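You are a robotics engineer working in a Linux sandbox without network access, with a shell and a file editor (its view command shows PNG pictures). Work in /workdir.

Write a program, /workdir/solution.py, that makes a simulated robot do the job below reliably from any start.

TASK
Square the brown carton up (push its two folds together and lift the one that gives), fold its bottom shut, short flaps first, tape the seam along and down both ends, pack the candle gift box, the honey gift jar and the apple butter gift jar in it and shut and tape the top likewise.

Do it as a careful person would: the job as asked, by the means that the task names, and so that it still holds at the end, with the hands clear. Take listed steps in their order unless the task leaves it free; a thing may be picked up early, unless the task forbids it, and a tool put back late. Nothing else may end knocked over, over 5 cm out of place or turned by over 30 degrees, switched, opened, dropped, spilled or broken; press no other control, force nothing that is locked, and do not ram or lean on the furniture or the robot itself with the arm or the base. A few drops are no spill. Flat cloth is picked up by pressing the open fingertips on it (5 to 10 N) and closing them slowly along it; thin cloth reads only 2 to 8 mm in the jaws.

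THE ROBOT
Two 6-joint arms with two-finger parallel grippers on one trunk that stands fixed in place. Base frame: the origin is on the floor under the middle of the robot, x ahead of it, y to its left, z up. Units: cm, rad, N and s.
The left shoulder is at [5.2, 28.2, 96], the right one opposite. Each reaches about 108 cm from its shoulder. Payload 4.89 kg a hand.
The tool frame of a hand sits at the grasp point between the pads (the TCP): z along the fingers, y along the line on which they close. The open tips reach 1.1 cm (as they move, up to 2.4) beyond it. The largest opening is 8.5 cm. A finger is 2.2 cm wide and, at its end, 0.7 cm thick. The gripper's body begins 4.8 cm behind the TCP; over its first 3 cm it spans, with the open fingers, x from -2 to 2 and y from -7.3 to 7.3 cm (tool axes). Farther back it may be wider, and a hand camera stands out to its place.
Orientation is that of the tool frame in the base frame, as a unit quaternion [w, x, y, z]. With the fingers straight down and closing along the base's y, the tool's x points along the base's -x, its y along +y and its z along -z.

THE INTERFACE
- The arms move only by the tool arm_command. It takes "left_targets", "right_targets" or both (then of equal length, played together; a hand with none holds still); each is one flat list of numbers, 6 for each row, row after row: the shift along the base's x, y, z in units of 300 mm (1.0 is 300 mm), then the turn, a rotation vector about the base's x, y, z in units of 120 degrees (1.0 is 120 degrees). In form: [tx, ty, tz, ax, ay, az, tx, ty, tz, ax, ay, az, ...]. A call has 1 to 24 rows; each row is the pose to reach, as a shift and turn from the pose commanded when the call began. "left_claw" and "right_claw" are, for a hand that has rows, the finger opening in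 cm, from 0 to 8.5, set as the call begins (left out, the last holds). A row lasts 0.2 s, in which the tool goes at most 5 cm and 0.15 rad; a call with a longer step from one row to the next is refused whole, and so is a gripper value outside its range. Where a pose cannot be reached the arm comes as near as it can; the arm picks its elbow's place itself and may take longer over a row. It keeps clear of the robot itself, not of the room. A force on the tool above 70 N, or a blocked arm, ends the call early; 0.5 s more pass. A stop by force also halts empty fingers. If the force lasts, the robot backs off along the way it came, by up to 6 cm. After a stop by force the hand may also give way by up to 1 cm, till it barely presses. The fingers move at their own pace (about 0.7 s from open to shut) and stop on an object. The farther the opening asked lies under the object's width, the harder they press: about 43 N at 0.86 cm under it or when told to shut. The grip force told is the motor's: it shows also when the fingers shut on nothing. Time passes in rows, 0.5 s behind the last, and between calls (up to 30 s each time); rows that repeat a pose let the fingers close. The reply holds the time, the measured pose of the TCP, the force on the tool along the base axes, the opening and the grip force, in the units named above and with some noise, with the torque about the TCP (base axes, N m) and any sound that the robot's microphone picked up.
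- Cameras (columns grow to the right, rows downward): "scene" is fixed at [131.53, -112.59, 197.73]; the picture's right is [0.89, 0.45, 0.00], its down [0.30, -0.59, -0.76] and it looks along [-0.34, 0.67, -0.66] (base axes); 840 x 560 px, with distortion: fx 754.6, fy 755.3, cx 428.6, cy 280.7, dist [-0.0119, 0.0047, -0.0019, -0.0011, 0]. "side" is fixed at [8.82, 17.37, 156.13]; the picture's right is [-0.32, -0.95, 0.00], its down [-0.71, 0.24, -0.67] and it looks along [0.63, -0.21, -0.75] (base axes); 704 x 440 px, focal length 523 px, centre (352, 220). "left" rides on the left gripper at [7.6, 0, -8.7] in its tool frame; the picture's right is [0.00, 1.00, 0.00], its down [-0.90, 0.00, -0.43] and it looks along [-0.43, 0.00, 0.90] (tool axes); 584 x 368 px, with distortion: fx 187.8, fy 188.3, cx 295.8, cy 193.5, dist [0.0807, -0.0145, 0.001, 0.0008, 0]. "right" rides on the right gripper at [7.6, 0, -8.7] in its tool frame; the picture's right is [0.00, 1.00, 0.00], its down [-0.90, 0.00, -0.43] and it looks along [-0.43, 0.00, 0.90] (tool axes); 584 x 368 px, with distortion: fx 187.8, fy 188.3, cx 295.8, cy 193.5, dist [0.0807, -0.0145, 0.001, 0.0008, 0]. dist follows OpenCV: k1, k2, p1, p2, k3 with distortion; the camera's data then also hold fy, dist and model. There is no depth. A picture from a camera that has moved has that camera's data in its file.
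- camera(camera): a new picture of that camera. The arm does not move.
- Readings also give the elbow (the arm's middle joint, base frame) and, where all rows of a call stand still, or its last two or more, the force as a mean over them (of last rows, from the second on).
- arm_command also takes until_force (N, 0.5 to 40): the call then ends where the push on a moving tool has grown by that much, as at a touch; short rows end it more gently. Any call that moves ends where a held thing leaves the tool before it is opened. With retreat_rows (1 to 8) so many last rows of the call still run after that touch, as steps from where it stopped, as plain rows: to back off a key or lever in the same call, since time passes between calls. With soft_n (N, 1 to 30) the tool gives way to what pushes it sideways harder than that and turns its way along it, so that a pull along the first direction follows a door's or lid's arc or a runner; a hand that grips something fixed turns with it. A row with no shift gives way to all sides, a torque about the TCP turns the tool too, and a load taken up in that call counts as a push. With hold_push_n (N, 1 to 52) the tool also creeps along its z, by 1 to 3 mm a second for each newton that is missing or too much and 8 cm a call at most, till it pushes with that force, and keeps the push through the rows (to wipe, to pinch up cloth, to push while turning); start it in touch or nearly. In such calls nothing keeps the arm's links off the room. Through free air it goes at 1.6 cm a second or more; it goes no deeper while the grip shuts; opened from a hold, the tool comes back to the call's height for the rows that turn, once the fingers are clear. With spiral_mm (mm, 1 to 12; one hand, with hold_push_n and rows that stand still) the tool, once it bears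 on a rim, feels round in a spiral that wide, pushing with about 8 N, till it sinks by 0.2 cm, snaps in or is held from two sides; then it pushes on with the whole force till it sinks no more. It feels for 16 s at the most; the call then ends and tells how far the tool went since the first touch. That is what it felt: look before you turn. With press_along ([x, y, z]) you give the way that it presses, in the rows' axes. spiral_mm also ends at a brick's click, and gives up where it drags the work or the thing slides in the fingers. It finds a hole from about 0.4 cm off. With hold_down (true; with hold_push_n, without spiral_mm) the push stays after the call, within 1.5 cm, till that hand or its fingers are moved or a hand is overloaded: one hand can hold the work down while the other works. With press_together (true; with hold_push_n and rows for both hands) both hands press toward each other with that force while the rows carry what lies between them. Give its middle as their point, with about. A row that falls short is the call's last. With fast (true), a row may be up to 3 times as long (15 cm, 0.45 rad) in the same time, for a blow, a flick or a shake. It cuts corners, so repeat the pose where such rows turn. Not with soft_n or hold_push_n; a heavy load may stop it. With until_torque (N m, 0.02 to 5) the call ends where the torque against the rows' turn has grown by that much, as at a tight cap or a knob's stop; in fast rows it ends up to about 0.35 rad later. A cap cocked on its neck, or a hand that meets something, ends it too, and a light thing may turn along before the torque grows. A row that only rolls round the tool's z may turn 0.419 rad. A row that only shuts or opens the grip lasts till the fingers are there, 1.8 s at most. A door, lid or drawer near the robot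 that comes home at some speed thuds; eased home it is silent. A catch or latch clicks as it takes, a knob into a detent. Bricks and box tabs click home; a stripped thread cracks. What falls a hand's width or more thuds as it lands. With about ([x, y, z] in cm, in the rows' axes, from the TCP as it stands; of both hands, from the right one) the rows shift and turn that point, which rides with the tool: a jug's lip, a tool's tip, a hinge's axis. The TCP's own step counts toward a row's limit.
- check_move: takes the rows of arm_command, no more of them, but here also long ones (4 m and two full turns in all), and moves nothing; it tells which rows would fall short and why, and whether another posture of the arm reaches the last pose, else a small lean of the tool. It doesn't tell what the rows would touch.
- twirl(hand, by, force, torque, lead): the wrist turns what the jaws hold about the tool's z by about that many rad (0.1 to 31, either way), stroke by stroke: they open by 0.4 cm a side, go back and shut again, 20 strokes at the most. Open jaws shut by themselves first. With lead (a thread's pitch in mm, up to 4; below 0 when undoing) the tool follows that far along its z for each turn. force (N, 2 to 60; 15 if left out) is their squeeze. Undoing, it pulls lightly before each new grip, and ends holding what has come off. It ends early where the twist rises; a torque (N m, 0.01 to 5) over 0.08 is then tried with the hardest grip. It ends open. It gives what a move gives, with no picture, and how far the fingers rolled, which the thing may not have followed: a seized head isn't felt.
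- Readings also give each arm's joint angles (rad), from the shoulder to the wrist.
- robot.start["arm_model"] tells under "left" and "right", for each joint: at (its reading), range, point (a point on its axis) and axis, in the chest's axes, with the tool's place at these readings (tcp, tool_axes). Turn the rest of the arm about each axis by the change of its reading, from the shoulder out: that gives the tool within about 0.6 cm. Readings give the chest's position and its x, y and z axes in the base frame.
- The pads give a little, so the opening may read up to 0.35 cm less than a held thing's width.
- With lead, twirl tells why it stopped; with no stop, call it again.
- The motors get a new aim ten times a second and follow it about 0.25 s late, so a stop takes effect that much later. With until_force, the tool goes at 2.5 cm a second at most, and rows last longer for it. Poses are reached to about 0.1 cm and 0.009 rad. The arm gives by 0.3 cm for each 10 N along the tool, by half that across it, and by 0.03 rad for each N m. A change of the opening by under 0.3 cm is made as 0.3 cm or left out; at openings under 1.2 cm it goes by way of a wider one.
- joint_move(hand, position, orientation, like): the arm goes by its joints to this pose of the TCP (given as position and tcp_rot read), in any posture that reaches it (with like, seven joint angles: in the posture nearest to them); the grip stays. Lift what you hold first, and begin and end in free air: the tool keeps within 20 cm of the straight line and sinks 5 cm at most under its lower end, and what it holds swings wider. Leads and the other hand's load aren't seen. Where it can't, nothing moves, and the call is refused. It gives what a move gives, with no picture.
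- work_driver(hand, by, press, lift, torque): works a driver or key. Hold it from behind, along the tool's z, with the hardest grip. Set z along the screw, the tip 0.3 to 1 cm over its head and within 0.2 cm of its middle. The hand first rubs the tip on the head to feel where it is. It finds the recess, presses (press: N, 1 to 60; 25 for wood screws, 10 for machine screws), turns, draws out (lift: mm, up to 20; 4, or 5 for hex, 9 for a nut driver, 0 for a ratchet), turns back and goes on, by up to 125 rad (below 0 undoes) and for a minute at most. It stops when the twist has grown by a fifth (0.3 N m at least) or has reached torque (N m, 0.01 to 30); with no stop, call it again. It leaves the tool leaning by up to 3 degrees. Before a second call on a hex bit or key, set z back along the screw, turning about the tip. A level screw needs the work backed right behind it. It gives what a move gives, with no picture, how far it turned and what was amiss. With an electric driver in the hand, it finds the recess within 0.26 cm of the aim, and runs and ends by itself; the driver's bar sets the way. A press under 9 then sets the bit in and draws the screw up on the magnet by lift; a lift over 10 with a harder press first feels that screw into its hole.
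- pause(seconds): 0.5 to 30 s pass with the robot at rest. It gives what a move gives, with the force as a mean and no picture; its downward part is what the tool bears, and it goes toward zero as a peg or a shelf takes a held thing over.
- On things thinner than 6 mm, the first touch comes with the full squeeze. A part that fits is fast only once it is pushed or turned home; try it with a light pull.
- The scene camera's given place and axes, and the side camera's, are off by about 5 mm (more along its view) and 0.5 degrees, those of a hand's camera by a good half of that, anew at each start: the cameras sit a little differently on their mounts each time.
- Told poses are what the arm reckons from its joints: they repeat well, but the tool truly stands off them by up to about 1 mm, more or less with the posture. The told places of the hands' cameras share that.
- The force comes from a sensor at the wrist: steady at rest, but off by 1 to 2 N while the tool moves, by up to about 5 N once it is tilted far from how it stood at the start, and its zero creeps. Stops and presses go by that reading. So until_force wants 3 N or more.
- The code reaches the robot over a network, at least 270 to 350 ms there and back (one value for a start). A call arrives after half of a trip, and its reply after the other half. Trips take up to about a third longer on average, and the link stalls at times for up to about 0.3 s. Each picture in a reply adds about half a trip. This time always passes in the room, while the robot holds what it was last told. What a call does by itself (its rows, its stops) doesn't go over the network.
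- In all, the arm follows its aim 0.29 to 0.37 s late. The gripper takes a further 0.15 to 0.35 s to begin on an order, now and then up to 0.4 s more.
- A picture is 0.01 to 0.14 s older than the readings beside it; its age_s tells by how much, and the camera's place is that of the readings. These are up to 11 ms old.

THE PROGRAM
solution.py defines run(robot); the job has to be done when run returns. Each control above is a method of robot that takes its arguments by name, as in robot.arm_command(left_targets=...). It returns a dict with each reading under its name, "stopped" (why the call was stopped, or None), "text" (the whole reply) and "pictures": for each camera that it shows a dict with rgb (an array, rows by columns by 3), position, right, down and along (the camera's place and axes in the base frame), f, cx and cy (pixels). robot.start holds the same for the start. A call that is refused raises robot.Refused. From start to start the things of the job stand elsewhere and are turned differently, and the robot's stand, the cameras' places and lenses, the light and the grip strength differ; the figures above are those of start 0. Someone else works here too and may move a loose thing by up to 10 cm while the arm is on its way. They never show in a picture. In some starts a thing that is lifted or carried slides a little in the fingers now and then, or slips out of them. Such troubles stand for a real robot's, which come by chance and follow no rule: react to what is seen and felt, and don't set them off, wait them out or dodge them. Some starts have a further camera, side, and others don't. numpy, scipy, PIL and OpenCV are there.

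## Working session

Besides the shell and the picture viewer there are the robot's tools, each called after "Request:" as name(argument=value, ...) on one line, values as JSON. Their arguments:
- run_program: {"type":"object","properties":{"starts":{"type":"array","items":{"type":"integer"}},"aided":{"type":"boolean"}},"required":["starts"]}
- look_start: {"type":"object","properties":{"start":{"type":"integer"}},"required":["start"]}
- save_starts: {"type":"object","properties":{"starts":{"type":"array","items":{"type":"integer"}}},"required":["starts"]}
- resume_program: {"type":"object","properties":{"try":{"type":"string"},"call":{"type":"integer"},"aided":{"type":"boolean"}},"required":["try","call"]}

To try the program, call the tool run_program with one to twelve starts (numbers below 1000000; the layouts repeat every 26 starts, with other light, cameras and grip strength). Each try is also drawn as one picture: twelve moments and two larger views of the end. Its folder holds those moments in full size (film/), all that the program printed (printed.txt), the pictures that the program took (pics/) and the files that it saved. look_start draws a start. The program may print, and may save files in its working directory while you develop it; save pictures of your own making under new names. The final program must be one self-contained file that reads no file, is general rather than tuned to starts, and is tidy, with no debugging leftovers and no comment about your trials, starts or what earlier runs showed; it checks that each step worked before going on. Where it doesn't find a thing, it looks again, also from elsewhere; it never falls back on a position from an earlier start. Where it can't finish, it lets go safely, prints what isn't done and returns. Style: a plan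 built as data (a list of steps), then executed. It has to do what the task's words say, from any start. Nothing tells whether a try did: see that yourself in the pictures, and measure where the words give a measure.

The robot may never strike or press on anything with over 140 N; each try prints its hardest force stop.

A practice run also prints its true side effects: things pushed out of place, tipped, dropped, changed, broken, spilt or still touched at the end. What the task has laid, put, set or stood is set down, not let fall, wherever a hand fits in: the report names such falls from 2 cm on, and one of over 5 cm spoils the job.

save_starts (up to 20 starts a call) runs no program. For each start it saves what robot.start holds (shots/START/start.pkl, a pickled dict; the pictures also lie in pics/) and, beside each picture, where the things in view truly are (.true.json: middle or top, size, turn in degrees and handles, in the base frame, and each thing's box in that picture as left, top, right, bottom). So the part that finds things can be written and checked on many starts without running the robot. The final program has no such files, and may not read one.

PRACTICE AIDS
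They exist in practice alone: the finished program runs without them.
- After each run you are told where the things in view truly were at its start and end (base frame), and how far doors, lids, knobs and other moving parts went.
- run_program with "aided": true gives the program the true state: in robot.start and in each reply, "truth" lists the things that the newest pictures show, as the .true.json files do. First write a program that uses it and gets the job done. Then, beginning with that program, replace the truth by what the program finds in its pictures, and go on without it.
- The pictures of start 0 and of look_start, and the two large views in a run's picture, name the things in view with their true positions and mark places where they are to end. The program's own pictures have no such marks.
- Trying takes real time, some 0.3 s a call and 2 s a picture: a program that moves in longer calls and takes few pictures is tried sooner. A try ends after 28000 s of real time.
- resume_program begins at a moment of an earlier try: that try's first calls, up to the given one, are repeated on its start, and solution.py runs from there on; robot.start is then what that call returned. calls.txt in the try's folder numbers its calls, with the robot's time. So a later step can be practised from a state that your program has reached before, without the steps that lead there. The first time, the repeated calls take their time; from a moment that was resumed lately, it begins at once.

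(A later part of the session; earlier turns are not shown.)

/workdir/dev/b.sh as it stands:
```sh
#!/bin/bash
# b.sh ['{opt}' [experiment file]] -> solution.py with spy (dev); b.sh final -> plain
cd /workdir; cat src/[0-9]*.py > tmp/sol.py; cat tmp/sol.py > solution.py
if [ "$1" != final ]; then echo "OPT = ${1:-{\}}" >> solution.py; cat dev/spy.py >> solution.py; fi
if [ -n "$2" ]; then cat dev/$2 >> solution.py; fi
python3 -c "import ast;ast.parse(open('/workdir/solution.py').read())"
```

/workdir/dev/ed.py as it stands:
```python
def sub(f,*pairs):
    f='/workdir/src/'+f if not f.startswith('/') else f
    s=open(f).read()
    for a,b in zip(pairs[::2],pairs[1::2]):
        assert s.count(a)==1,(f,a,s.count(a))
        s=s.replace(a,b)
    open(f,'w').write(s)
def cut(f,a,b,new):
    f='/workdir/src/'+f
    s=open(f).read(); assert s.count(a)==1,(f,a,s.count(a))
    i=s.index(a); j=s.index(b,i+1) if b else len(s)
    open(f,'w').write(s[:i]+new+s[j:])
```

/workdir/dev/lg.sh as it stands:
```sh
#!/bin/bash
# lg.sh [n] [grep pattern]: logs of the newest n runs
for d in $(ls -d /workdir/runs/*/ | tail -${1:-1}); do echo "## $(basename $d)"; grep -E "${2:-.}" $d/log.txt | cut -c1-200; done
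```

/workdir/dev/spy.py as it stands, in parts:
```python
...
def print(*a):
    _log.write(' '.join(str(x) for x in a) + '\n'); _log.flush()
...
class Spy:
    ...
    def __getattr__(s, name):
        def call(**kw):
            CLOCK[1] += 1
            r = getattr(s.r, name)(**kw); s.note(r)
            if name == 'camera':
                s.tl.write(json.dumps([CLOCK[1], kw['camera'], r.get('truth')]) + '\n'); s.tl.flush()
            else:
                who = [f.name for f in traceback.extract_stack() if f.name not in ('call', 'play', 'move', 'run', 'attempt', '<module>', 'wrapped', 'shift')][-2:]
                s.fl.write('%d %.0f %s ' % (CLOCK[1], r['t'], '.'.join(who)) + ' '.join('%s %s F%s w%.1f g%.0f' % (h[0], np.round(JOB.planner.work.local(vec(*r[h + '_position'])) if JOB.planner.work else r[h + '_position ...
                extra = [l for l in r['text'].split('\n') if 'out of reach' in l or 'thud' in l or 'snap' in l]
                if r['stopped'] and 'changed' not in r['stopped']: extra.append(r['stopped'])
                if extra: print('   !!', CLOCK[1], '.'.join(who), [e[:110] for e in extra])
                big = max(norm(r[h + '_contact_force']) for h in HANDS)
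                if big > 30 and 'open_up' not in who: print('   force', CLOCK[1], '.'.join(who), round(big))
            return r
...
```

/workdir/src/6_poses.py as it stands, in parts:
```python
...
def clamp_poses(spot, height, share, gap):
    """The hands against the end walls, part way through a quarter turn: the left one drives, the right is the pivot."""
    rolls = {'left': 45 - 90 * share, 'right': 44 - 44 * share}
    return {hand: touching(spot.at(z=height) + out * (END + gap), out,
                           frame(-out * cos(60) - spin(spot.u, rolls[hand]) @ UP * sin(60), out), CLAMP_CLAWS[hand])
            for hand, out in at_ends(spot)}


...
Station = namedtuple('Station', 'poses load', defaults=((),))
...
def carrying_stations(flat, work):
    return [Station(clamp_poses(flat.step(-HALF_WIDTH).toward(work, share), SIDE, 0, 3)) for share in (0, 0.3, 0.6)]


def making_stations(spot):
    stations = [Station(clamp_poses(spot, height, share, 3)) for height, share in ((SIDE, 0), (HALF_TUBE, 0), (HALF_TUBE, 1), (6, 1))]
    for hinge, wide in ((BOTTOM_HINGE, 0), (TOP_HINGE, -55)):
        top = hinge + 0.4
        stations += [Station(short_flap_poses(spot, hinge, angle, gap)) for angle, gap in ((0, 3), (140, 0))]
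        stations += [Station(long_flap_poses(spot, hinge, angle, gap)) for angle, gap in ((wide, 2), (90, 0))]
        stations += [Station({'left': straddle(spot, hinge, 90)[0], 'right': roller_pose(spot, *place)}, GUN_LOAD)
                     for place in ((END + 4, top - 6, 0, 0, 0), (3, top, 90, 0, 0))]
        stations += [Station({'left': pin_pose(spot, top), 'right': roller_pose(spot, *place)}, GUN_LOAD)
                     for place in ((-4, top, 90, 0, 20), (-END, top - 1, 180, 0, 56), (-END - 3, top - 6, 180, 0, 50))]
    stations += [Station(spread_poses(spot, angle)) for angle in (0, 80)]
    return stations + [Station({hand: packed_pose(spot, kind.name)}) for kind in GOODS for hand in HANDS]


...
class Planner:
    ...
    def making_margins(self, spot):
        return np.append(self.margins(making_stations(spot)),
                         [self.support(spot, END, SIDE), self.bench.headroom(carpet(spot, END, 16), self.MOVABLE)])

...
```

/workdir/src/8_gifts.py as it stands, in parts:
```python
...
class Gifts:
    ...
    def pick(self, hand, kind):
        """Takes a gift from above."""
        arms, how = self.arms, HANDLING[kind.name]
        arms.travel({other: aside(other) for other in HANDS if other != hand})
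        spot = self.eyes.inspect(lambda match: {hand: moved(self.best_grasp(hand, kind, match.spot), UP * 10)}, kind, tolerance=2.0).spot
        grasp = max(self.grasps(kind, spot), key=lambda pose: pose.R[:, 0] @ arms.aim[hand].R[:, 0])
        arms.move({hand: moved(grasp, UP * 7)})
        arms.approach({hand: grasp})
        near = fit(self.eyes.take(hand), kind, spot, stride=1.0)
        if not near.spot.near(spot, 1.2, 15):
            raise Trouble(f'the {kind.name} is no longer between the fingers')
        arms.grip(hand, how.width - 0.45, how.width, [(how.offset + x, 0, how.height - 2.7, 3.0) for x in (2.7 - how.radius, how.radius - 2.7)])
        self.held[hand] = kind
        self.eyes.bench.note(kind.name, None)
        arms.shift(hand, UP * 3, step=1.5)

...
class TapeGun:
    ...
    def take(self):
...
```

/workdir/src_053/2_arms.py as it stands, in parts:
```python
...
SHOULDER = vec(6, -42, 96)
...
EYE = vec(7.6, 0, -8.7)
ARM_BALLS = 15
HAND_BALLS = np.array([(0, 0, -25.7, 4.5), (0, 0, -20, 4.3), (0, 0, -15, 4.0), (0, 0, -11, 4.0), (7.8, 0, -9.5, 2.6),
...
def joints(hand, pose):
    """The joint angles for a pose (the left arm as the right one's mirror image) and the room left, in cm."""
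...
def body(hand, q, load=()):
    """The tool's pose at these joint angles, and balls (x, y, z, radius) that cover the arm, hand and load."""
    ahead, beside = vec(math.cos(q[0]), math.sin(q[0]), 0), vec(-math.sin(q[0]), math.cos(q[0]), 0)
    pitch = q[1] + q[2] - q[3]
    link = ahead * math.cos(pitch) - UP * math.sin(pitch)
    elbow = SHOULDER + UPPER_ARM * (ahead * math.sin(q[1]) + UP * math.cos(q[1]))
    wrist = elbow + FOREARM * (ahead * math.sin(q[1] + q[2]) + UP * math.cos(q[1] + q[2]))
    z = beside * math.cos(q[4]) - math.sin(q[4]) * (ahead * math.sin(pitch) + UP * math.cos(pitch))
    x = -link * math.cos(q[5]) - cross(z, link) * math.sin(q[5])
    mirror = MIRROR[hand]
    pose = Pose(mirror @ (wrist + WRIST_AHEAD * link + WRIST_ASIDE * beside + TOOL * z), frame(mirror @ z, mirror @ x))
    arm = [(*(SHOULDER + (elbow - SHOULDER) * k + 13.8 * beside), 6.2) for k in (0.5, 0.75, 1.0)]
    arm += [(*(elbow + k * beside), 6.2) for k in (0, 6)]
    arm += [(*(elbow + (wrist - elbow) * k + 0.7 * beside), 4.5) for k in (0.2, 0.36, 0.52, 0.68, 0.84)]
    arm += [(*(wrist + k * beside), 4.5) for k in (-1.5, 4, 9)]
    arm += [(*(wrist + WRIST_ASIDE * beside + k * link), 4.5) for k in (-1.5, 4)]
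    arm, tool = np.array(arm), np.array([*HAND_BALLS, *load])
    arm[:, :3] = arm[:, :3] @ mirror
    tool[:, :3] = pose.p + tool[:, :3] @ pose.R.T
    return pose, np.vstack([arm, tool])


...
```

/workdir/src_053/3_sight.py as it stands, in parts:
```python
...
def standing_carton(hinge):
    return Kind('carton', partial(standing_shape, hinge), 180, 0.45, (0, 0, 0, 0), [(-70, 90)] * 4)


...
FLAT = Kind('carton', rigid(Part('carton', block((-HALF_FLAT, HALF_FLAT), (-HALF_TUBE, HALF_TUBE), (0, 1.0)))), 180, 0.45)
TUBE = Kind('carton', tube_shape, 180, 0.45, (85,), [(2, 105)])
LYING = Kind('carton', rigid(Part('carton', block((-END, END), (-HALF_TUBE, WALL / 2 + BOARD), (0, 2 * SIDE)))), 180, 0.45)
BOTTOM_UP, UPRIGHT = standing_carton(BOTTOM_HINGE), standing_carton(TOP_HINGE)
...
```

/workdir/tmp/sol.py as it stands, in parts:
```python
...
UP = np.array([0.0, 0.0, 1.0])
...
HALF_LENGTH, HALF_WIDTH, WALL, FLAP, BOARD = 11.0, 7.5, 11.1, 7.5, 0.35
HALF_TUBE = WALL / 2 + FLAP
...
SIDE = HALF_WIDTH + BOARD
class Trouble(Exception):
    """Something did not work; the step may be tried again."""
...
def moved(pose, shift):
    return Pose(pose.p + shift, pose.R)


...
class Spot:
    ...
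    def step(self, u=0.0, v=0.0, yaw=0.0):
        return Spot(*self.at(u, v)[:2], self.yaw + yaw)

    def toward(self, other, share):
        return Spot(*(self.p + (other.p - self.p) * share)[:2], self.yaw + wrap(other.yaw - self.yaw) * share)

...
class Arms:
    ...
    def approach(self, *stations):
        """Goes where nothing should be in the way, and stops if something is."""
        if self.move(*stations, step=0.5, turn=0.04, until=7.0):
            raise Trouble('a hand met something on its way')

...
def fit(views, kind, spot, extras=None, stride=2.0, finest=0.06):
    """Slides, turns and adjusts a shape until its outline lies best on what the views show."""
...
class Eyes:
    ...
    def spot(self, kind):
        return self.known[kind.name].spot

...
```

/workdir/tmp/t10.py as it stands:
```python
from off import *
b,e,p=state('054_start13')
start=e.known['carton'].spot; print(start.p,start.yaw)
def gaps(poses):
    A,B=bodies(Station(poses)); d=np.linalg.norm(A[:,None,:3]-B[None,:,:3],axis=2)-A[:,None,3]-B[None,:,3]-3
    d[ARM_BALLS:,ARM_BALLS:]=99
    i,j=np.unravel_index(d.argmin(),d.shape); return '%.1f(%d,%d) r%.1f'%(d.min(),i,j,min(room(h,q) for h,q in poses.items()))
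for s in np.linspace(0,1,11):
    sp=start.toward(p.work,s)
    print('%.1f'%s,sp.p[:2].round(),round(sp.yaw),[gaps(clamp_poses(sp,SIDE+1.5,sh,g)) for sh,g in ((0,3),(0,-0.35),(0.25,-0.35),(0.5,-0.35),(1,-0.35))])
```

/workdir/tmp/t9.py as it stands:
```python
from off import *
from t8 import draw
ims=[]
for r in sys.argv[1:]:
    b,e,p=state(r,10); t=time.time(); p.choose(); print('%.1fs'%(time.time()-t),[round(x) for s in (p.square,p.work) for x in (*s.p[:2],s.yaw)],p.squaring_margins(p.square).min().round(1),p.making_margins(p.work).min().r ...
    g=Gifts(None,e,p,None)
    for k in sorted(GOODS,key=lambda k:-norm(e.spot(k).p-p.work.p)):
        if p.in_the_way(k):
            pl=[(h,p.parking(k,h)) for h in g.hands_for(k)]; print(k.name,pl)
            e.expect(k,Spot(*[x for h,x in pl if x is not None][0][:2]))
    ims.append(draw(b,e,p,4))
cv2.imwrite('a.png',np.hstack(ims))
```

```bash
cd /workdir/dev; python3 - <<'E'
from ed import *
sub('2_arms.py',"ARM_BALLS = 15","ARM_BALLS = 18",
"for k in (0.5, 0.75, 1.0)]\n    arm += [(*(elbow + k * beside), 6.2) for k in (0, 6)]","for k in (0, 0.25, 0.5, 0.75, 1.0)]\n    arm += [(*point, 6.2) for point in (SHOULDER, elbow, elbow + 6 * beside)]")
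sub('6_poses.py',"""    stations = [Station(clamp_poses(spot, height, share, 3)) for height, share in ((SIDE, 0), (HALF_TUBE, 0), (HALF_TUBE, 1), (6, 1))]
""","""    stations = [Station(clamp_poses(spot, *place))
                for place in ((SIDE, 0, 3), (HALF_TUBE, 0, 3), (13, 0.25, 0), (16, 0.45, 0), (HALF_TUBE, 1, 3), (6, 1, 3))]
""",
"clamp_poses(flat.step(-HALF_WIDTH).toward(work, share), SIDE, 0, 3)) for share in (0, 0.3, 0.6)]","clamp_poses(flat.step(-HALF_WIDTH).toward(work, share), SIDE, 0, gap))\n            for share, gap in ((0, 3), (0, 0), (0.3, 0), (0.6, 0))]")
sub('3_sight.py',"180, 0.45, (0, 0, 0, 0)","180, 0.33, (0, 0, 0, 0)","tube_shape, 180, 0.45","tube_shape, 180, 0.33","(0, 2 * SIDE)))), 180, 0.45)","(0, 2 * SIDE)))), 180, 0.3)")
E
cd ..; dev/b.sh; cd tmp; python3 t10.py | sed -n '2p;7p;8p;12p'; cat >> t9.py <<'E'
print(p.making_margins(p.work).round(1))
for sh in (0,.15,.25,.35,.5,.75,1): print(sh,[joints(h,q)[0].round(2) for h,q in clamp_poses(p.work,13,sh,0).items()])
E
python3 t9.py 054_start13 054_start4 054_start5 054_start2
```

```text
0.0 [ 39. -48.] -90 ['3.6(23,0) r6.6', '1.4(23,0) r6.3', '3.9(23,0) r0.4', '5.5(25,0) r0.2', '10.6(27,0) r9.0']
0.5 [ 44. -40.] -68 ['1.4(19,0) r4.7', '-1.1(19,0) r4.3', '4.2(18,1) r-0.9', '8.0(25,0) r0.9', '14.4(25,0) r8.9']
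0.6 [ 45. -38.] -63 ['0.4(19,0) r4.5', '-1.8(18,0) r4.1', '3.6(18,1) r-1.0', '8.8(25,0) r0.9', '15.2(25,0) r8.8']
1.0 [ 50. -31.] -45 ['-4.1(18,0) r4.5', '-4.7(18,0) r4.2', '1.5(18,1) r-0.6', '10.4(18,1) r0.2', '18.7(25,1) r7.6']
7.1s [56, -52, -91, 54, -20, -59] 3.9 3.4
apple butter gift jar [('left', array([74., -6., 74.])), ('right', array([ 80., -32.,  74.]))]
honey gift jar [('left', None), ('right', array([ 80., -32.,  74.]))]
candle gift box [('left', None), ('right', array([  64., -108.,   74.]))]
5.9s [47, -26, -74, 53, -16, -53] 4.1 3.8
apple butter gift jar [('left', array([76., -6., 74.])), ('right', array([ 74., -32.,  74.]))]
honey gift jar [('left', None), ('right', array([ 74., -32.,  74.]))]
candle gift box [('left', None), ('right', array([ 88., -18.,  74.]))]
5.8s [78, -7, -45, 68, -2, -42] 3.9 2.2
apple butter gift jar [('left', array([56., 26., 74.])), ('right', array([56., 26., 74.]))]
candle gift box [('left', array([62., 46., 74.])), ('right', None)]
5.1s [86, -18, -65, 68, -8, -41] 4.0 3.9
candle gift box [('left', array([68., 26., 74.])), ('right', array([64., 26., 74.]))]
honey gift jar [('left', array([38., 10., 74.])), ('right', array([38., 10., 74.]))]
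apple butter gift jar [('left', array([52., 22., 74.])), ('right', array([52., 22., 74.]))]
[ 4.8  4.8  7.9  9.8  5.   6.4  3.9 11.3  4.1  7.7 20.2 11.7  8.7  6.9
  7.   6.3 13.1  5.8  9.6 20.2 11.7  8.7  6.9  7.   5.7 13.4 13.3 20.6
 13.1 19.1 13.3 11.9  7.8 40.5]
0 [array([ 0.71,  0.65,  1.93,  3.27,  2.23, -0.47]), array([-0.12,  0.72,  1.48,  2.08,  0.68, -2.82])]
0.15 [array([ 0.64,  0.56,  1.96,  3.14,  1.99, -0.37]), array([-0.1 ,  0.72,  1.42,  1.99,  0.77, -2.77])]
0.25 [array([ 0.58,  0.51,  1.97,  3.07,  1.83, -0.33]), array([-0.08,  0.73,  1.37,  1.93,  0.83, -2.73])]
0.35 [array([ 0.51,  0.47,  1.98,  3.01,  1.67, -0.29]), array([-0.07,  0.74,  1.31,  1.86,  0.89, -2.7 ])]
0.5 [array([ 0.42,  0.45,  1.98,  2.93,  1.42, -0.26]), array([-0.04,  0.77,  1.22,  1.76,  0.97, -2.64])]
0.75 [array([ 0.27,  0.46,  1.97,  2.8 ,  1.03, -0.24]), array([ 0.  ,  0.83,  1.05,  1.58,  1.1 , -2.55])]
1 [array([ 0.15,  0.54,  1.94,  2.64,  0.67, -0.27]), array([ 0.04,  0.93,  0.83,  1.36,  1.22, -2.45])]
```

```bash
cd /workdir/dev; python3 - <<'E'
from ed import *
sub('8_gifts.py',"""        arms.approach({hand: grasp})
        near = fit(self.eyes.take(hand), kind, spot, stride=1.0)
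        if not near.spot.near(spot, 1.2, 15):
            raise Trouble(f'the {kind.name} is no longer between the fingers')
""","""        for height in (3, 0):
            arms.approach({hand: moved(grasp, UP * height)})
            near = fit(self.eyes.take(hand), kind, spot, stride=1.0)
            if not (near.sound and near.spot.near(spot, 1.2, 15)):
                raise Trouble(f'the {kind.name} is no longer under the hand')
""")
sub('/workdir/dev/spy.py',"                if extra: print(","                if r['stopped'] and 'left the tool' in r['stopped']: extra = ['SLIP z %.0f %.0f' % (r['left_position'][2] - 74, r['right_position'][2] - 74)] + extra[:-1]\n                if extra and extra != ['heard: snap']: print(")
E
cd ..; dev/b.sh; cat > dev/s.sh <<'E'
#!/bin/bash
# s.sh n: troubles of the newest n runs
/workdir/dev/lg.sh $1 '^[^ =]|!!|force|seek' | grep -v "seek 10 " | cut -c1-${2:-150} | sed -e 's/The carton is packed and taped./OK/' | awk '/^##/{printf "\n%s ",$2; next}{printf "| %s ",$0}' | sed -e 's/  */ /g'; echo
E
chmod +x dev/s.sh
```

```text
(no output)
```

Request:
run_program(starts=[13,7,8,9,10,11,12,15], aided=true)

```text
start 13: the program ran to its end; ended at 1099 s after 417 calls; force stops 0; side effects: none; picture: runs/055_start13/film.png
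truly, at the start (base frame, cm): brown carton middle [36.3, -54.7, 74.2], turned -90.0 degrees; candle gift box middle [60.2, -21.0, 75.6], turned -92.0 degrees; brown carton inside top [31.3, -54.7, 81.8], turned -90.0 degrees; honey gift jar middle [47.4, -32.5, 77.0], turned 12.0 degrees; apple butter gift jar middle [38.7, -28.5, 77.0], turned 140.0 degrees; brown carton left top flap middle [45.3, -51.2, 74.8], turned to 0.0 degrees (shut 90.0, open 0.0); brown carton front top flap middle [45.7, -54.8, 74.2], turned to 0.0 degrees (shut 90.0, open 0.0); brown carton back top flap middle [45.6, -69.8, 75.1], turned to 0.0 degrees (shut 90.0, open 0.0); brown carton left wall middle [36.3, -51.2, 74.8], turned to 2.0 degrees (shut 90.0, open 0.0); brown carton right top flap middle [45.2, -73.3, 74.4], turned to -0.0 degrees (shut 90.0, open 0.0); brown carton back wall middle [36.2, -69.7, 75.1], turned to 178.0 degrees (shut 90.0, open 0.0); brown carton right wall middle [36.2, -73.3, 74.4], turned to 2.0 degrees (shut 90.0, open 0.0); leaflet middle [87.2, -64.4, 87.3], turned -82.0 degrees; brown carton left bottom flap middle [27.3, -51.2, 74.8], turned to 0.0 degrees (shut 90.0, open 0.0); brown carton front bottom flap middle [26.9, -54.7, 74.2], turned to 0.0 degrees (shut 90.0, open 0.0); brown carton back bottom flap middle [26.9, -69.7, 75.1], turned to 0.0 degrees (shut 90.0, open 0.0)
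truly, at the end (base frame, cm): brown carton middle [60.1, -15.5, 79.7], turned -62.0 degrees; candle gift box middle [56.3, -24.4, 76.3], turned -150.0 degrees; brown carton inside top [53.3, -19.2, 74.8], turned -62.0 degrees; honey gift jar middle [56.1, -17.1, 77.4], turned 22.0 degrees; apple butter gift jar middle [50.3, -20.1, 77.4], turned 29.0 degrees; brown carton left top flap middle [50.0, -12.8, 84.8], turned to 91.7 degrees (shut 90.0, open 0.0); brown carton right top flap middle [56.9, -25.8, 84.9], turned to 90.0 degrees (shut 90.0, open 0.0); brown carton left wall middle [48.1, -9.4, 79.7], turned to 88.9 degrees (shut 90.0, open 0.0); brown carton right wall middle [58.7, -29.1, 79.7], turned to 88.9 degrees (shut 90.0, open 0.0); brown carton front top flap middle [56.7, -17.3, 85.3], turned to 90.3 degrees (shut 90.0, open 0.0); brown carton back top flap middle [50.1, -21.2, 85.3], turned to 90.2 degrees (shut 90.0, open 0.0); brown carton left bottom flap middle [50.0, -12.8, 74.5], turned to 89.7 degrees (shut 90.0, open 0.0); brown carton back wall middle [46.7, -23.1, 79.7], turned to 91.1 degrees (shut 90.0, open 0.0); brown carton front bottom flap middle [56.7, -17.3, 74.2], turned to 90.0 degrees (shut 90.0, open 0.0); brown carton back bottom flap middle [50.1, -21.2, 74.2], turned to 90.0 degrees (shut 90.0, open 0.0); leaflet middle [87.2, -64.4, 87.3], turned -82.0 degrees
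truly, parts that move: brown carton left top flap turns from 90 (shut) to 0 (open) degrees: 0 at the start, 0 to 150.9 on the way, 91.7 at the end; brown carton front top flap turns from 90 (shut) to 0 (open) degrees: 0 at the start, -80 to 90.3 on the way, 90.3 at the end; brown carton back top flap turns from 90 (shut) to 0 (open) degrees: 0 at the start, -79.3 to 90.3 on the way, 90.2 at the end; brown carton left wall turns from 90 (shut) to 0 (open) degrees: 2 at the start, 2 to 133 on the way, 88.9 at the end; brown carton right top flap turns from 90 (shut) to 0 (open) degrees: -0 at the start, -0 to 147.8 on the way, 90 at the end; brown carton back wall turns from 90 (shut) to 0 (open) degrees: 178 at the start, 47 to 178 on the way, 91.1 at the end; brown carton right wall turns from 90 (shut) to 0 (open) degrees: 2 at the start, 2 to 133 on the way, 88.9 at the end; brown carton left bottom flap turns from 90 (shut) to 0 (open) degrees: 0 at the start, 0 to 151.7 on the way, 89.7 at the end

start 7: the program ran to its end; ended at 326 s after 136 calls; force stops 0; side effects: none; picture: runs/055_start7/film.png
truly, at the start (base frame, cm): brown carton middle [81.8, -18.4, 74.2], turned -38.0 degrees; candle gift box middle [78.0, 9.3, 75.6], turned 51.0 degrees; brown carton inside top [78.8, -22.4, 81.8], turned -38.0 degrees; honey gift jar middle [54.8, 8.7, 77.0], turned 113.0 degrees; apple butter gift jar middle [65.8, 1.8, 77.0], turned -21.0 degrees; brown carton left bottom flap middle [73.5, -23.4, 74.8], turned to 0.0 degrees (shut 90.0, open 0.0); brown carton front bottom flap middle [76.1, -25.9, 74.2], turned to 0.0 degrees (shut 90.0, open 0.0); brown carton left wall middle [79.0, -16.3, 74.8], turned to 2.0 degrees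 (shut 90.0, open 0.0); brown carton back bottom flap middle [87.9, -35.0, 75.1], turned to 0.0 degrees (shut 90.0, open 0.0); brown carton back wall middle [93.7, -27.6, 75.1], turned to 178.0 degrees (shut 90.0, open 0.0)
truly, at the end (base frame, cm): brown carton middle [63.7, -10.3, 87.1], turned -46.0 degrees; candle gift box middle [88.4, 20.3, 75.6], turned 30.0 degrees; brown carton inside top [69.2, -4.9, 92.1], turned -46.0 degrees; honey gift jar middle [60.2, 24.1, 77.0], turned 132.0 degrees; apple butter gift jar middle [74.0, 26.1, 77.0], turned 0.0 degrees; brown carton right bottom flap middle [74.3, -10.2, 92.3], turned to 89.8 degrees (shut 90.0, open 0.0); brown carton left bottom flap middle [64.1, 0.4, 92.1], turned to 93.3 degrees (shut 90.0, open 0.0); brown carton front bottom flap middle [63.7, -10.3, 96.5], turned to 0.1 degrees (shut 90.0, open 0.0); brown carton right wall middle [77.0, -13.0, 87.1], turned to 90.2 degrees (shut 90.0, open 0.0); brown carton left wall middle [61.5, 3.2, 87.1], turned to 90.2 degrees (shut 90.0, open 0.0); brown carton back bottom flap middle [74.7, 0.4, 96.5], turned to 0.5 degrees (shut 90.0, open 0.0); brown carton back wall middle [74.7, 0.5, 87.1], turned to 89.8 degrees (shut 90.0, open 0.0); brown carton right top flap middle [77.0, -13.0, 78.2], turned to -0.0 degrees (shut 90.0, open 0.0); brown carton left top flap middle [61.5, 3.1, 78.2], turned to 0.4 degrees (shut 90.0, open 0.0); brown carton front top flap middle [63.7, -10.2, 77.8], turned to 0.3 degrees (shut 90.0, open 0.0); brown carton back top flap middle [74.7, 0.4, 77.8], turned to 0.4 degrees (shut 90.0, open 0.0)
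truly, parts that move: brown carton left bottom flap turns from 90 (shut) to 0 (open) degrees: 0 at the start, 0 to 153.3 on the way, 93.3 at the end; brown carton front bottom flap turns from 90 (shut) to 0 (open) degrees: 0 at the start, 0 to 0.1 on the way, 0.1 at the end; brown carton left wall turns from 90 (shut) to 0 (open) degrees: 2 at the start, 2 to 134.8 on the way, 90.2 at the end; brown carton back bottom flap turns from 90 (shut) to 0 (open) degrees: 0 at the start, 0 to 0.5 on the way, 0.5 at the end; brown carton back wall turns from 90 (shut) to 0 (open) degrees: 178 at the start, 45.2 to 178 on the way, 89.8 at the end; brown carton back top flap turns from 90 (shut) to 0 (open) degrees: 0 at the start, 0 to 0.4 on the way, 0.4 at the end; brown carton front top flap turns from 90 (shut) to 0 (open) degrees: 0 at the start, 0 to 0.3 on the way, 0.3 at the end; brown carton left top flap turns from 90 (shut) to 0 (open) degrees: 0 at the start, 0 to 0.4 on the way, 0.4 at the end

start 8: the program ran to its end; ended at 305 s after 125 calls; force stops 0; side effects: none; picture: runs/055_start8/film.png
truly, at the start (base frame, cm): brown carton middle [76.7, -11.7, 74.2], turned -45.0 degrees; candle gift box middle [55.6, 14.8, 75.6], turned 95.0 degrees; brown carton inside top [73.2, -15.2, 81.8], turned -45.0 degrees; honey gift jar middle [52.5, -12.9, 77.0], turned -116.0 degrees; apple butter gift jar middle [49.5, 2.4, 77.0], turned 84.0 degrees; brown carton left bottom flap middle [67.9, -15.5, 74.8], turned to 0.0 degrees (shut 90.0, open 0.0); brown carton front bottom flap middle [70.1, -18.3, 74.2], turned to 0.0 degrees (shut 90.0, open 0.0); brown carton back bottom flap middle [80.7, -28.9, 75.1], turned to 0.0 degrees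 (shut 90.0, open 0.0); brown carton left wall middle [74.2, -9.2, 74.8], turned to 2.0 degrees (shut 90.0, open 0.0); brown carton back wall middle [87.3, -22.3, 75.1], turned to 178.0 degrees (shut 90.0, open 0.0)
truly, at the end (base frame, cm): brown carton middle [63.3, -15.4, 87.1], turned -42.0 degrees; candle gift box middle [56.2, 24.0, 75.6], turned -180.0 degrees; brown carton inside top [68.4, -9.7, 92.1], turned -42.0 degrees; honey gift jar middle [40.4, 21.9, 77.0], turned -116.0 degrees; apple butter gift jar middle [38.1, 7.9, 77.0], turned 64.0 degrees; brown carton right bottom flap middle [73.9, -14.7, 92.4], turned to 88.5 degrees (shut 90.0, open 0.0); brown carton left bottom flap middle [63.0, -4.8, 92.0], turned to 94.3 degrees (shut 90.0, open 0.0); brown carton front bottom flap middle [63.3, -15.4, 96.5], turned to 0.1 degrees (shut 90.0, open 0.0); brown carton right wall middle [76.7, -17.2, 87.1], turned to 89.9 degrees (shut 90.0, open 0.0); brown carton left wall middle [60.2, -2.2, 87.1], turned to 89.9 degrees (shut 90.0, open 0.0); brown carton back bottom flap middle [73.6, -4.1, 96.5], turned to 0.5 degrees (shut 90.0, open 0.0); brown carton back wall middle [73.6, -4.0, 87.1], turned to 90.1 degrees (shut 90.0, open 0.0); brown carton right top flap middle [76.7, -17.3, 78.2], turned to -0.0 degrees (shut 90.0, open 0.0); brown carton left top flap middle [60.2, -2.2, 78.2], turned to 0.4 degrees (shut 90.0, open 0.0); brown carton front top flap middle [63.3, -15.4, 77.8], turned to 0.3 degrees (shut 90.0, open 0.0); brown carton back top flap middle [73.6, -4.1, 77.8], turned to 0.3 degrees (shut 90.0, open 0.0)
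truly, parts that move: brown carton left bottom flap turns from 90 (shut) to 0 (open) degrees: 0 at the start, 0 to 155 on the way, 94.3 at the end; brown carton front bottom flap turns from 90 (shut) to 0 (open) degrees: 0 at the start, 0 to 0.1 on the way, 0.1 at the end; brown carton back bottom flap turns from 90 (shut) to 0 (open) degrees: 0 at the start, 0 to 0.5 on the way, 0.5 at the end; brown carton left wall turns from 90 (shut) to 0 (open) degrees: 2 at the start, 2 to 133.8 on the way, 89.9 at the end; brown carton back wall turns from 90 (shut) to 0 (open) degrees: 178 at the start, 46.2 to 178 on the way, 90.1 at the end; brown carton back top flap turns from 90 (shut) to 0 (open) degrees: 0 at the start, 0 to 0.3 on the way, 0.3 at the end; brown carton left top flap turns from 90 (shut) to 0 (open) degrees: 0 at the start, 0 to 0.4 on the way, 0.4 at the end; brown carton front top flap turns from 90 (shut) to 0 (open) degrees: 0 at the start, 0 to 0.4 on the way, 0.3 at the end

start 9: the program ran to its end; ended at 1065 s after 407 calls; force stops 0; side effects: none; picture: runs/055_start9/film.png
truly, at the start (base frame, cm): brown carton middle [70.9, -8.2, 74.2], turned -29.0 degrees; candle gift box middle [86.1, 10.3, 75.6], turned -159.0 degrees; brown carton inside top [68.5, -12.6, 81.8], turned -29.0 degrees; honey gift jar middle [64.2, 12.8, 77.0], turned -163.0 degrees; apple butter gift jar middle [54.4, 17.3, 77.0], turned -157.0 degrees; brown carton back bottom flap middle [79.5, -23.6, 75.1], turned to 0.0 degrees (shut 90.0, open 0.0); brown carton front bottom flap middle [66.4, -16.5, 74.2], turned to 0.0 degrees (shut 90.0, open 0.0); brown carton left bottom flap middle [63.5, -14.4, 74.8], turned to 0.0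 degrees (shut 90.0, open 0.0); brown carton right bottom flap middle [82.8, -25.0, 74.4], turned to -0.0 degrees (shut 90.0, open 0.0); brown carton left top flap middle [72.1, 1.4, 74.8], turned to 0.0 degrees (shut 90.0, open 0.0); brown carton front top flap middle [75.4, 0.0, 74.2], turned to 0.0 degrees (shut 90.0, open 0.0); brown carton back wall middle [84.0, -15.4, 75.1], turned to 178.0 degrees (shut 90.0, open 0.0); brown carton left wall middle [67.8, -6.5, 74.8], turned to 2.0 degrees (shut 90.0, open 0.0); brown carton right wall middle [87.1, -17.1, 74.4], turned to 2.0 degrees (shut 90.0, open 0.0)
truly, at the end (base frame, cm): brown carton middle [72.6, -0.7, 79.7], turned -44.0 degrees; candle gift box middle [71.8, -10.0, 76.3], turned 47.0 degrees; brown carton inside top [67.3, -6.2, 74.8], turned -44.0 degrees; honey gift jar middle [69.4, -3.1, 77.4], turned -56.0 degrees; apple butter gift jar middle [64.5, -8.1, 77.4], turned 93.0 degrees; brown carton left top flap middle [61.9, -1.1, 84.9], turned to 90.0 degrees (shut 90.0, open 0.0); brown carton right top flap middle [72.6, -11.3, 84.8], turned to 91.3 degrees (shut 90.0, open 0.0); brown carton right wall middle [75.3, -14.0, 79.7], turned to 90.0 degrees (shut 90.0, open 0.0); brown carton left wall middle [59.2, 1.6, 79.7], turned to 90.0 degrees (shut 90.0, open 0.0); brown carton back top flap middle [64.6, -9.0, 85.3], turned to 90.1 degrees (shut 90.0, open 0.0); brown carton front top flap middle [69.9, -3.4, 85.3], turned to 90.3 degrees (shut 90.0, open 0.0); brown carton right bottom flap middle [72.6, -11.3, 74.5], turned to 89.7 degrees (shut 90.0, open 0.0); brown carton left bottom flap middle [61.9, -1.1, 74.5], turned to 89.7 degrees (shut 90.0, open 0.0); brown carton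 back wall middle [61.9, -11.7, 79.7], turned to 90.0 degrees (shut 90.0, open 0.0); brown carton back bottom flap middle [64.6, -9.0, 74.2], turned to 90.0 degrees (shut 90.0, open 0.0); brown carton front bottom flap middle [69.9, -3.4, 74.2], turned to 90.0 degrees (shut 90.0, open 0.0)
truly, parts that move: brown carton back bottom flap turns from 90 (shut) to 0 (open) degrees: 0 at the start, 0 to 90.4 on the way, 90 at the end; brown carton front bottom flap turns from 90 (shut) to 0 (open) degrees: 0 at the start, 0 to 90.4 on the way, 90 at the end; brown carton left bottom flap turns from 90 (shut) to 0 (open) degrees: 0 at the start, 0 to 150.6 on the way, 89.7 at the end; brown carton right bottom flap turns from 90 (shut) to 0 (open) degrees: -0 at the start, -0.1 to 150.7 on the way, 89.7 at the end; brown carton left top flap turns from 90 (shut) to 0 (open) degrees: 0 at the start, 0 to 147.3 on the way, 90 at the end; brown carton front top flap turns from 90 (shut) to 0 (open) degrees: 0 at the start, -79.8 to 90.3 on the way, 90.3 at the end; brown carton back wall turns from 90 (shut) to 0 (open) degrees: 178 at the start, 46.2 to 178 on the way, 90 at the end; brown carton left wall turns from 90 (shut) to 0 (open) degrees: 2 at the start, 2 to 133.8 on the way, 90 at the end

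start 10: the program ran to its end; ended at 577 s after 232 calls; force stops 0; side effects: none; picture: runs/055_start10/film.png
truly, at the start (base frame, cm): candle gift box middle [67.3, 4.6, 75.6], turned -43.0 degrees; brown carton inside top [74.8, -13.1, 81.8], turned -73.0 degrees; honey gift jar middle [75.3, 9.3, 77.0], turned -157.0 degrees; apple butter gift jar middle [52.2, 2.6, 77.0], turned -158.0 degrees; brown carton back bottom flap middle [75.1, -28.7, 75.1], turned to 0.0 degrees (shut 90.0, open 0.0); brown carton right bottom flap middle [76.5, -31.9, 74.4], turned to -0.0 degrees (shut 90.0, open 0.0); brown carton front bottom flap middle [70.6, -14.4, 74.2], turned to 0.0 degrees (shut 90.0, open 0.0); brown carton left bottom flap middle [69.9, -10.9, 74.8], turned to 0.0 degrees (shut 90.0, open 0.0); brown carton back wall middle [84.1, -25.9, 75.1], turned to 178.0 degrees (shut 90.0, open 0.0); brown carton right wall middle [85.1, -29.3, 74.4], turned to 2.0 degrees (shut 90.0, open 0.0)
truly, at the end (base frame, cm): brown carton middle [67.8, -17.6, 87.1], turned -21.0 degrees; candle gift box middle [55.9, 22.0, 75.6], turned -180.0 degrees; brown carton inside top [70.5, -10.4, 92.1], turned -21.0 degrees; honey gift jar middle [75.9, 22.0, 77.0], turned -96.0 degrees; apple butter gift jar middle [39.9, 12.1, 77.0], turned -158.0 degrees; brown carton front bottom flap middle [69.1, -14.0, 92.7], turned to 90.3 degrees (shut 90.0, open 0.0); brown carton right bottom flap middle [77.5, -13.0, 92.1], turned to 92.9 degrees (shut 90.0, open 0.0); brown carton left bottom flap middle [63.7, -7.9, 92.3], turned to 90.2 degrees (shut 90.0, open 0.0); brown carton back bottom flap middle [72.0, -6.8, 92.6], turned to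 90.3 degrees (shut 90.0, open 0.0); brown carton left wall middle [60.1, -6.5, 87.1], turned to 89.2 degrees (shut 90.0, open 0.0); brown carton right wall middle [81.0, -14.4, 87.1], turned to 89.2 degrees (shut 90.0, open 0.0); brown carton back wall middle [73.3, -3.3, 87.1], turned to 90.8 degrees (shut 90.0, open 0.0); brown carton left top flap middle [60.1, -6.5, 78.1], turned to -0.2 degrees (shut 90.0, open 0.0); brown carton right top flap middle [81.0, -14.4, 78.1], turned to 0.2 degrees (shut 90.0, open 0.0); brown carton front top flap middle [67.7, -17.7, 77.8], turned to -0.5 degrees (shut 90.0, open 0.0); brown carton back top flap middle [73.6, -2.7, 77.7], turned to -9.7 degrees (shut 90.0, open 0.0)
truly, parts that move: brown carton back bottom flap turns from 90 (shut) to 0 (open) degrees: 0 at the start, 0 to 90.3 on the way, 90.3 at the end; brown carton right bottom flap turns from 90 (shut) to 0 (open) degrees: -0 at the start, -0 to 153 on the way, 92.9 at the end; brown carton front bottom flap turns from 90 (shut) to 0 (open) degrees: 0 at the start, 0 to 90.3 on the way, 90.3 at the end; brown carton left bottom flap turns from 90 (shut) to 0 (open) degrees: 0 at the start, 0 to 147 on the way, 90.2 at the end; brown carton back wall turns from 90 (shut) to 0 (open) degrees: 178 at the start, 45.6 to 178 on the way, 90.8 at the end; brown carton right wall turns from 90 (shut) to 0 (open) degrees: 2 at the start, 2 to 134.4 on the way, 89.2 at the end; brown carton right top flap turns from 90 (shut) to 0 (open) degrees: -0 at the start, -0 to 0.2 on the way, 0.2 at the end; brown carton back top flap turns from 90 (shut) to 0 (open) degrees: 0 at the start, -21.6 to 0.9 on the way, -9.7 at the end

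start 11: the program ran to its end; ended at 892 s after 327 calls; force stops 0; side effects: none; picture: runs/055_start11/film.png
truly, at the start (base frame, cm): brown carton middle [76.7, -12.5, 74.2], turned -37.0 degrees; candle gift box middle [59.9, 10.0, 75.6], turned -35.0 degrees; brown carton inside top [73.7, -16.4, 81.8], turned -37.0 degrees; honey gift jar middle [64.0, 26.8, 77.0], turned 2.0 degrees; apple butter gift jar middle [49.7, -5.1, 77.0], turned 83.0 degrees; brown carton front bottom flap middle [71.1, -19.9, 74.2], turned to 0.0 degrees (shut 90.0, open 0.0); brown carton left bottom flap middle [68.5, -17.5, 74.8], turned to 0.0 degrees (shut 90.0, open 0.0); brown carton back bottom flap middle [83.0, -29.0, 75.1], turned to 0.0 degrees (shut 90.0, open 0.0); brown carton right bottom flap middle [86.0, -30.8, 74.4], turned to -0.0 degrees (shut 90.0, open 0.0); brown carton left wall middle [73.9, -10.3, 74.8], turned to 2.0 degrees (shut 90.0, open 0.0); brown carton back wall middle [88.7, -21.5, 75.1], turned to 178.0 degrees (shut 90.0, open 0.0); brown carton right wall middle [91.5, -23.7, 74.4], turned to 2.0 degrees (shut 90.0, open 0.0); brown carton left top flap middle [79.4, -3.2, 74.8], turned to 0.0 degrees (shut 90.0, open 0.0); brown carton front top flap middle [82.4, -5.0, 74.2], turned to 0.0 degrees (shut 90.0, open 0.0); brown carton back top flap middle [94.4, -14.1, 75.1], turned to 0.0 degrees (shut 90.0, open 0.0)
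truly, at the end (base frame, cm): brown carton middle [72.0, -4.3, 79.7], turned -44.0 degrees; candle gift box middle [71.1, -13.8, 76.3], turned 47.0 degrees; brown carton inside top [66.7, -9.8, 74.8], turned -44.0 degrees; honey gift jar middle [68.8, -6.9, 77.4], turned 47.0 degrees; apple butter gift jar middle [64.1, -11.6, 77.4], turned -6.0 degrees; brown carton left top flap middle [61.5, -4.7, 84.9], turned to 90.5 degrees (shut 90.0, open 0.0); red tape gun middle [120.3, -25.3, 76.9], turned 142.0 degrees; brown carton front top flap middle [69.9, -6.5, 87.6], turned to 53.3 degrees (shut 90.0, open 0.0); brown carton back top flap middle [63.6, -13.2, 87.6], turned to 53.3 degrees (shut 90.0, open 0.0); brown carton left wall middle [58.7, -2.0, 79.7], turned to 89.2 degrees (shut 90.0, open 0.0); brown carton back wall middle [61.4, -15.4, 79.7], turned to 90.8 degrees (shut 90.0, open 0.0); brown carton left bottom flap middle [61.5, -4.7, 74.5], turned to 89.7 degrees (shut 90.0, open 0.0); brown carton right top flap middle [72.0, -15.0, 84.9], turned to 90.2 degrees (shut 90.0, open 0.0); brown carton front bottom flap middle [69.4, -7.0, 74.2], turned to 90.0 degrees (shut 90.0, open 0.0); brown carton back bottom flap middle [64.1, -12.7, 74.2], turned to 90.0 degrees (shut 90.0, open 0.0); brown carton right wall middle [74.7, -17.6, 79.7], turned to 89.2 degrees (shut 90.0, open 0.0)
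truly, parts that move: brown carton front bottom flap turns from 90 (shut) to 0 (open) degrees: 0 at the start, 0 to 90.3 on the way, 90 at the end; brown carton left bottom flap turns from 90 (shut) to 0 (open) degrees: 0 at the start, 0 to 147.4 on the way, 89.7 at the end; brown carton back bottom flap turns from 90 (shut) to 0 (open) degrees: 0 at the start, 0 to 90.3 on the way, 90 at the end; brown carton right bottom flap turns from 90 (shut) to 0 (open) degrees: -0 at the start, -0.1 to 154.5 on the way, 89.7 at the end; brown carton left wall turns from 90 (shut) to 0 (open) degrees: 2 at the start, 2 to 134 on the way, 89.2 at the end; brown carton back wall turns from 90 (shut) to 0 (open) degrees: 178 at the start, 46 to 178 on the way, 90.8 at the end; brown carton right wall turns from 90 (shut) to 0 (open) degrees: 2 at the start, 2 to 134 on the way, 89.2 at the end; brown carton left top flap turns from 90 (shut) to 0 (open) degrees: 0 at the start, 0 to 149.2 on the way, 90.5 at the end

start 12: the program ran to its end; ended at 1079 s after 428 calls; force stops 0; side effects: none; picture: runs/055_start12/film.png
truly, at the start (base frame, cm): brown carton middle [80.4, -20.7, 74.2], turned -45.0 degrees; candle gift box middle [57.2, -8.6, 75.6], turned 62.0 degrees; brown carton inside top [76.8, -24.1, 81.8], turned -45.0 degrees; honey gift jar middle [65.4, 2.9, 77.0], turned 42.0 degrees; apple butter gift jar middle [43.9, -3.4, 77.0], turned -16.0 degrees; brown carton left bottom flap middle [71.5, -24.5, 74.8], turned to 0.0 degrees (shut 90.0, open 0.0); brown carton front bottom flap middle [73.7, -27.3, 74.2], turned to 0.0 degrees (shut 90.0, open 0.0); brown carton left wall middle [77.9, -18.2, 74.8], turned to 2.0 degrees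 (shut 90.0, open 0.0)
truly, at the end (base frame, cm): brown carton middle [71.7, -4.3, 79.7], turned -42.0 degrees; candle gift box middle [70.9, -13.5, 76.3], turned -130.0 degrees; brown carton inside top [66.7, -10.1, 74.8], turned -42.0 degrees; honey gift jar middle [68.3, -6.9, 77.4], turned 93.0 degrees; apple butter gift jar middle [64.0, -11.9, 77.4], turned -105.0 degrees; brown carton left top flap middle [61.1, -5.2, 84.8], turned to 91.9 degrees (shut 90.0, open 0.0); brown carton right top flap middle [72.2, -15.0, 84.9], turned to 89.7 degrees (shut 90.0, open 0.0); brown carton left wall middle [58.3, -2.7, 79.7], turned to 90.0 degrees (shut 90.0, open 0.0); brown carton right wall middle [75.0, -17.5, 79.7], turned to 90.0 degrees (shut 90.0, open 0.0); brown carton back top flap middle [64.1, -13.0, 85.3], turned to 89.9 degrees (shut 90.0, open 0.0); brown carton front top flap middle [69.2, -7.2, 85.3], turned to 90.0 degrees (shut 90.0, open 0.0); brown carton left bottom flap middle [61.1, -5.2, 74.5], turned to 89.7 degrees (shut 90.0, open 0.0); brown carton back wall middle [61.5, -15.8, 79.7], turned to 90.0 degrees (shut 90.0, open 0.0); brown carton back bottom flap middle [64.1, -13.0, 74.2], turned to 90.0 degrees (shut 90.0, open 0.0); brown carton front bottom flap middle [69.2, -7.2, 74.2], turned to 90.0 degrees (shut 90.0, open 0.0); red tape gun middle [108.1, -43.0, 76.9], turned 48.0 degrees
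truly, parts that move: brown carton left bottom flap turns from 90 (shut) to 0 (open) degrees: 0 at the start, 0 to 145.9 on the way, 89.7 at the end; brown carton front bottom flap turns from 90 (shut) to 0 (open) degrees: 0 at the start, 0 to 90.3 on the way, 90 at the end; brown carton left wall turns from 90 (shut) to 0 (open) degrees: 2 at the start, 2 to 133.2 on the way, 90 at the end; brown carton back bottom flap turns from 90 (shut) to 0 (open) degrees: 0 at the start, 0 to 90.3 on the way, 90 at the end; brown carton right bottom flap turns from 90 (shut) to 0 (open) degrees: -0 at the start, -0.1 to 154.9 on the way, 89.7 at the end; brown carton back wall turns from 90 (shut) to 0 (open) degrees: 178 at the start, 46.8 to 178 on the way, 90 at the end; brown carton right wall turns from 90 (shut) to 0 (open) degrees: 2 at the start, 2 to 133.2 on the way, 90 at the end; brown carton back top flap turns from 90 (shut) to 0 (open) degrees: 0 at the start, -78.3 to 90.3 on the way, 89.9 at the end

start 15: the program ran to its end; ended at 1081 s after 418 calls; force stops 0; side effects: none; picture: runs/055_start15/film.png
truly, at the start (base frame, cm): brown carton middle [76.9, 4.9, 74.2], turned -40.0 degrees; candle gift box middle [61.6, 18.7, 75.6], turned 27.0 degrees; brown carton inside top [73.7, 1.1, 81.8], turned -40.0 degrees; honey gift jar middle [51.9, 1.9, 77.0], turned -176.0 degrees; apple butter gift jar middle [51.0, 13.4, 77.0], turned -29.0 degrees; brown carton front bottom flap middle [70.9, -2.3, 74.2], turned to 0.0 degrees (shut 90.0, open 0.0); brown carton left bottom flap middle [68.4, 0.3, 74.8], turned to 0.0 degrees (shut 90.0, open 0.0); brown carton back bottom flap middle [82.3, -12.0, 75.1], turned to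 0.0 degrees (shut 90.0, open 0.0); brown carton left top flap middle [80.0, 14.0, 74.8], turned to 0.0 degrees (shut 90.0, open 0.0); brown carton right bottom flap middle [85.3, -13.9, 74.4], turned to -0.0 degrees (shut 90.0, open 0.0); brown carton left wall middle [74.2, 7.1, 74.8], turned to 2.0 degrees (shut 90.0, open 0.0); brown carton front top flap middle [82.9, 12.1, 74.2], turned to 0.0 degrees (shut 90.0, open 0.0)
truly, at the end (base frame, cm): brown carton middle [71.5, -0.2, 79.7], turned -41.0 degrees; candle gift box middle [70.9, -9.9, 76.3], turned 50.0 degrees; brown carton inside top [66.5, -6.0, 74.8], turned -41.0 degrees; honey gift jar middle [68.2, -3.0, 77.4], turned -127.0 degrees; apple butter gift jar middle [63.9, -8.1, 77.4], turned -119.0 degrees; brown carton left top flap middle [60.9, -1.2, 84.9], turned to 89.8 degrees (shut 90.0, open 0.0); brown carton right top flap middle [72.0, -10.8, 84.9], turned to 90.0 degrees (shut 90.0, open 0.0); brown carton left wall middle [58.0, 1.3, 79.7], turned to 89.6 degrees (shut 90.0, open 0.0); brown carton right wall middle [74.9, -13.4, 79.7], turned to 89.6 degrees (shut 90.0, open 0.0); brown carton back top flap middle [64.0, -9.0, 85.3], turned to 90.1 degrees (shut 90.0, open 0.0); brown carton front top flap middle [69.0, -3.1, 85.3], turned to 90.1 degrees (shut 90.0, open 0.0); brown carton left bottom flap middle [60.9, -1.2, 74.5], turned to 89.7 degrees (shut 90.0, open 0.0); brown carton back wall middle [61.5, -11.8, 79.7], turned to 90.4 degrees (shut 90.0, open 0.0); brown carton back bottom flap middle [64.0, -9.0, 74.2], turned to 90.0 degrees (shut 90.0, open 0.0); brown carton front bottom flap middle [69.0, -3.1, 74.2], turned to 90.0 degrees (shut 90.0, open 0.0);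 red tape gun middle [107.6, -36.4, 76.9], turned 44.0 degrees
truly, parts that move: brown carton front bottom flap turns from 90 (shut) to 0 (open) degrees: 0 at the start, 0 to 90.3 on the way, 90 at the end; brown carton left bottom flap turns from 90 (shut) to 0 (open) degrees: 0 at the start, 0 to 147.8 on the way, 89.7 at the end; brown carton back bottom flap turns from 90 (shut) to 0 (open) degrees: 0 at the start, 0 to 90.3 on the way, 90 at the end; brown carton left top flap turns from 90 (shut) to 0 (open) degrees: 0 at the start, 0 to 147.9 on the way, 89.8 at the end; brown carton right bottom flap turns from 90 (shut) to 0 (open) degrees: -0 at the start, -0.1 to 152.6 on the way, 89.7 at the end; brown carton left wall turns from 90 (shut) to 0 (open) degrees: 2 at the start, 2 to 133.9 on the way, 89.6 at the end; brown carton front top flap turns from 90 (shut) to 0 (open) degrees: 0 at the start, -79.9 to 90.3 on the way, 90.1 at the end; brown carton right wall turns from 90 (shut) to 0 (open) degrees: 2 at the start, 2 to 133.9 on the way, 89.6 at the end
```

```bash
cd /workdir; dev/s.sh 8
```

```text
055_start10 | clear the way: the honey gift jar is no longer under the hand | force 189 lay_strip.roll 34 | force 190 lay_strip.roll 33 | force 191 lay_strip.roll 41 | force 192 lay_strip.roll 43 | force 193 lay_strip.roll 40 | force 195 tape.lay_strip 37 | force 196 tape.lay_strip 31 | force 197 tape.lay_strip 35 | force 200 tape.lay_strip 31 | force 201 tape.lay_strip 35 | force 202 tape.lay_strip 37 | force 203 tape.lay_strip 38 | force 204 tape.lay_strip 41 | tape the bottom: the tape does not run along the seam and down both ends | tape the bottom: a pose is out of reach | tape the bottom: a pose is out of reach | Not done: tape the bottom; lay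 the carton on its side; stand it on its bottom; spread the long top flaps; pack the candle gift box; pack the honey gif 
055_start11 | !! 176 put_back.travel ['SLIP z 30 21', 'heard: thud'] | tape the bottom: the right hand lost what it held | seek 309 tape gun True | tape the top: a pose is out of reach | tape the top: a pose is out of reach | tape the top: a pose is out of reach | Not done: tape the top 
055_start12 | seek 11 apple butter gift jar True | clear the way: the honey gift jar is no longer under the hand | !! 262 set_down.travel ['SLIP z 24 34', 'heard: thud'] | pack the candle gift box: the left hand lost what it held | OK 
055_start13 | clear the way: the candle gift box is no longer under the hand | OK 
055_start15 | seek 17 tape gun True | seek 17 candle gift box True | seek 17 honey gift jar True | seek 17 apple butter gift jar True | clear the way: the candle gift box is no longer under the hand | seek 30 candle gift box True | OK 
055_start7 | clear the way: the honey gift jar is no longer under the hand | seek 21 honey gift jar True | fold the long bottom flaps: a pose is out of reach | fold the long bottom flaps: a pose is out of reach | fold the long bottom flaps: a pose is out of reach | Not done: fold the long bottom flaps; tape the bottom; lay the carton on its side; stand it on its bottom; spread the long top flaps; pack the candle 
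055_start8 | fold the long bottom flaps: a pose is out of reach | fold the long bottom flaps: a pose is out of reach | fold the long bottom flaps: a pose is out of reach | Not done: fold the long bottom flaps; tape the bottom; lay the carton on its side; stand it on its bottom; spread the long top flaps; pack the candle 
055_start9 | OK 
```

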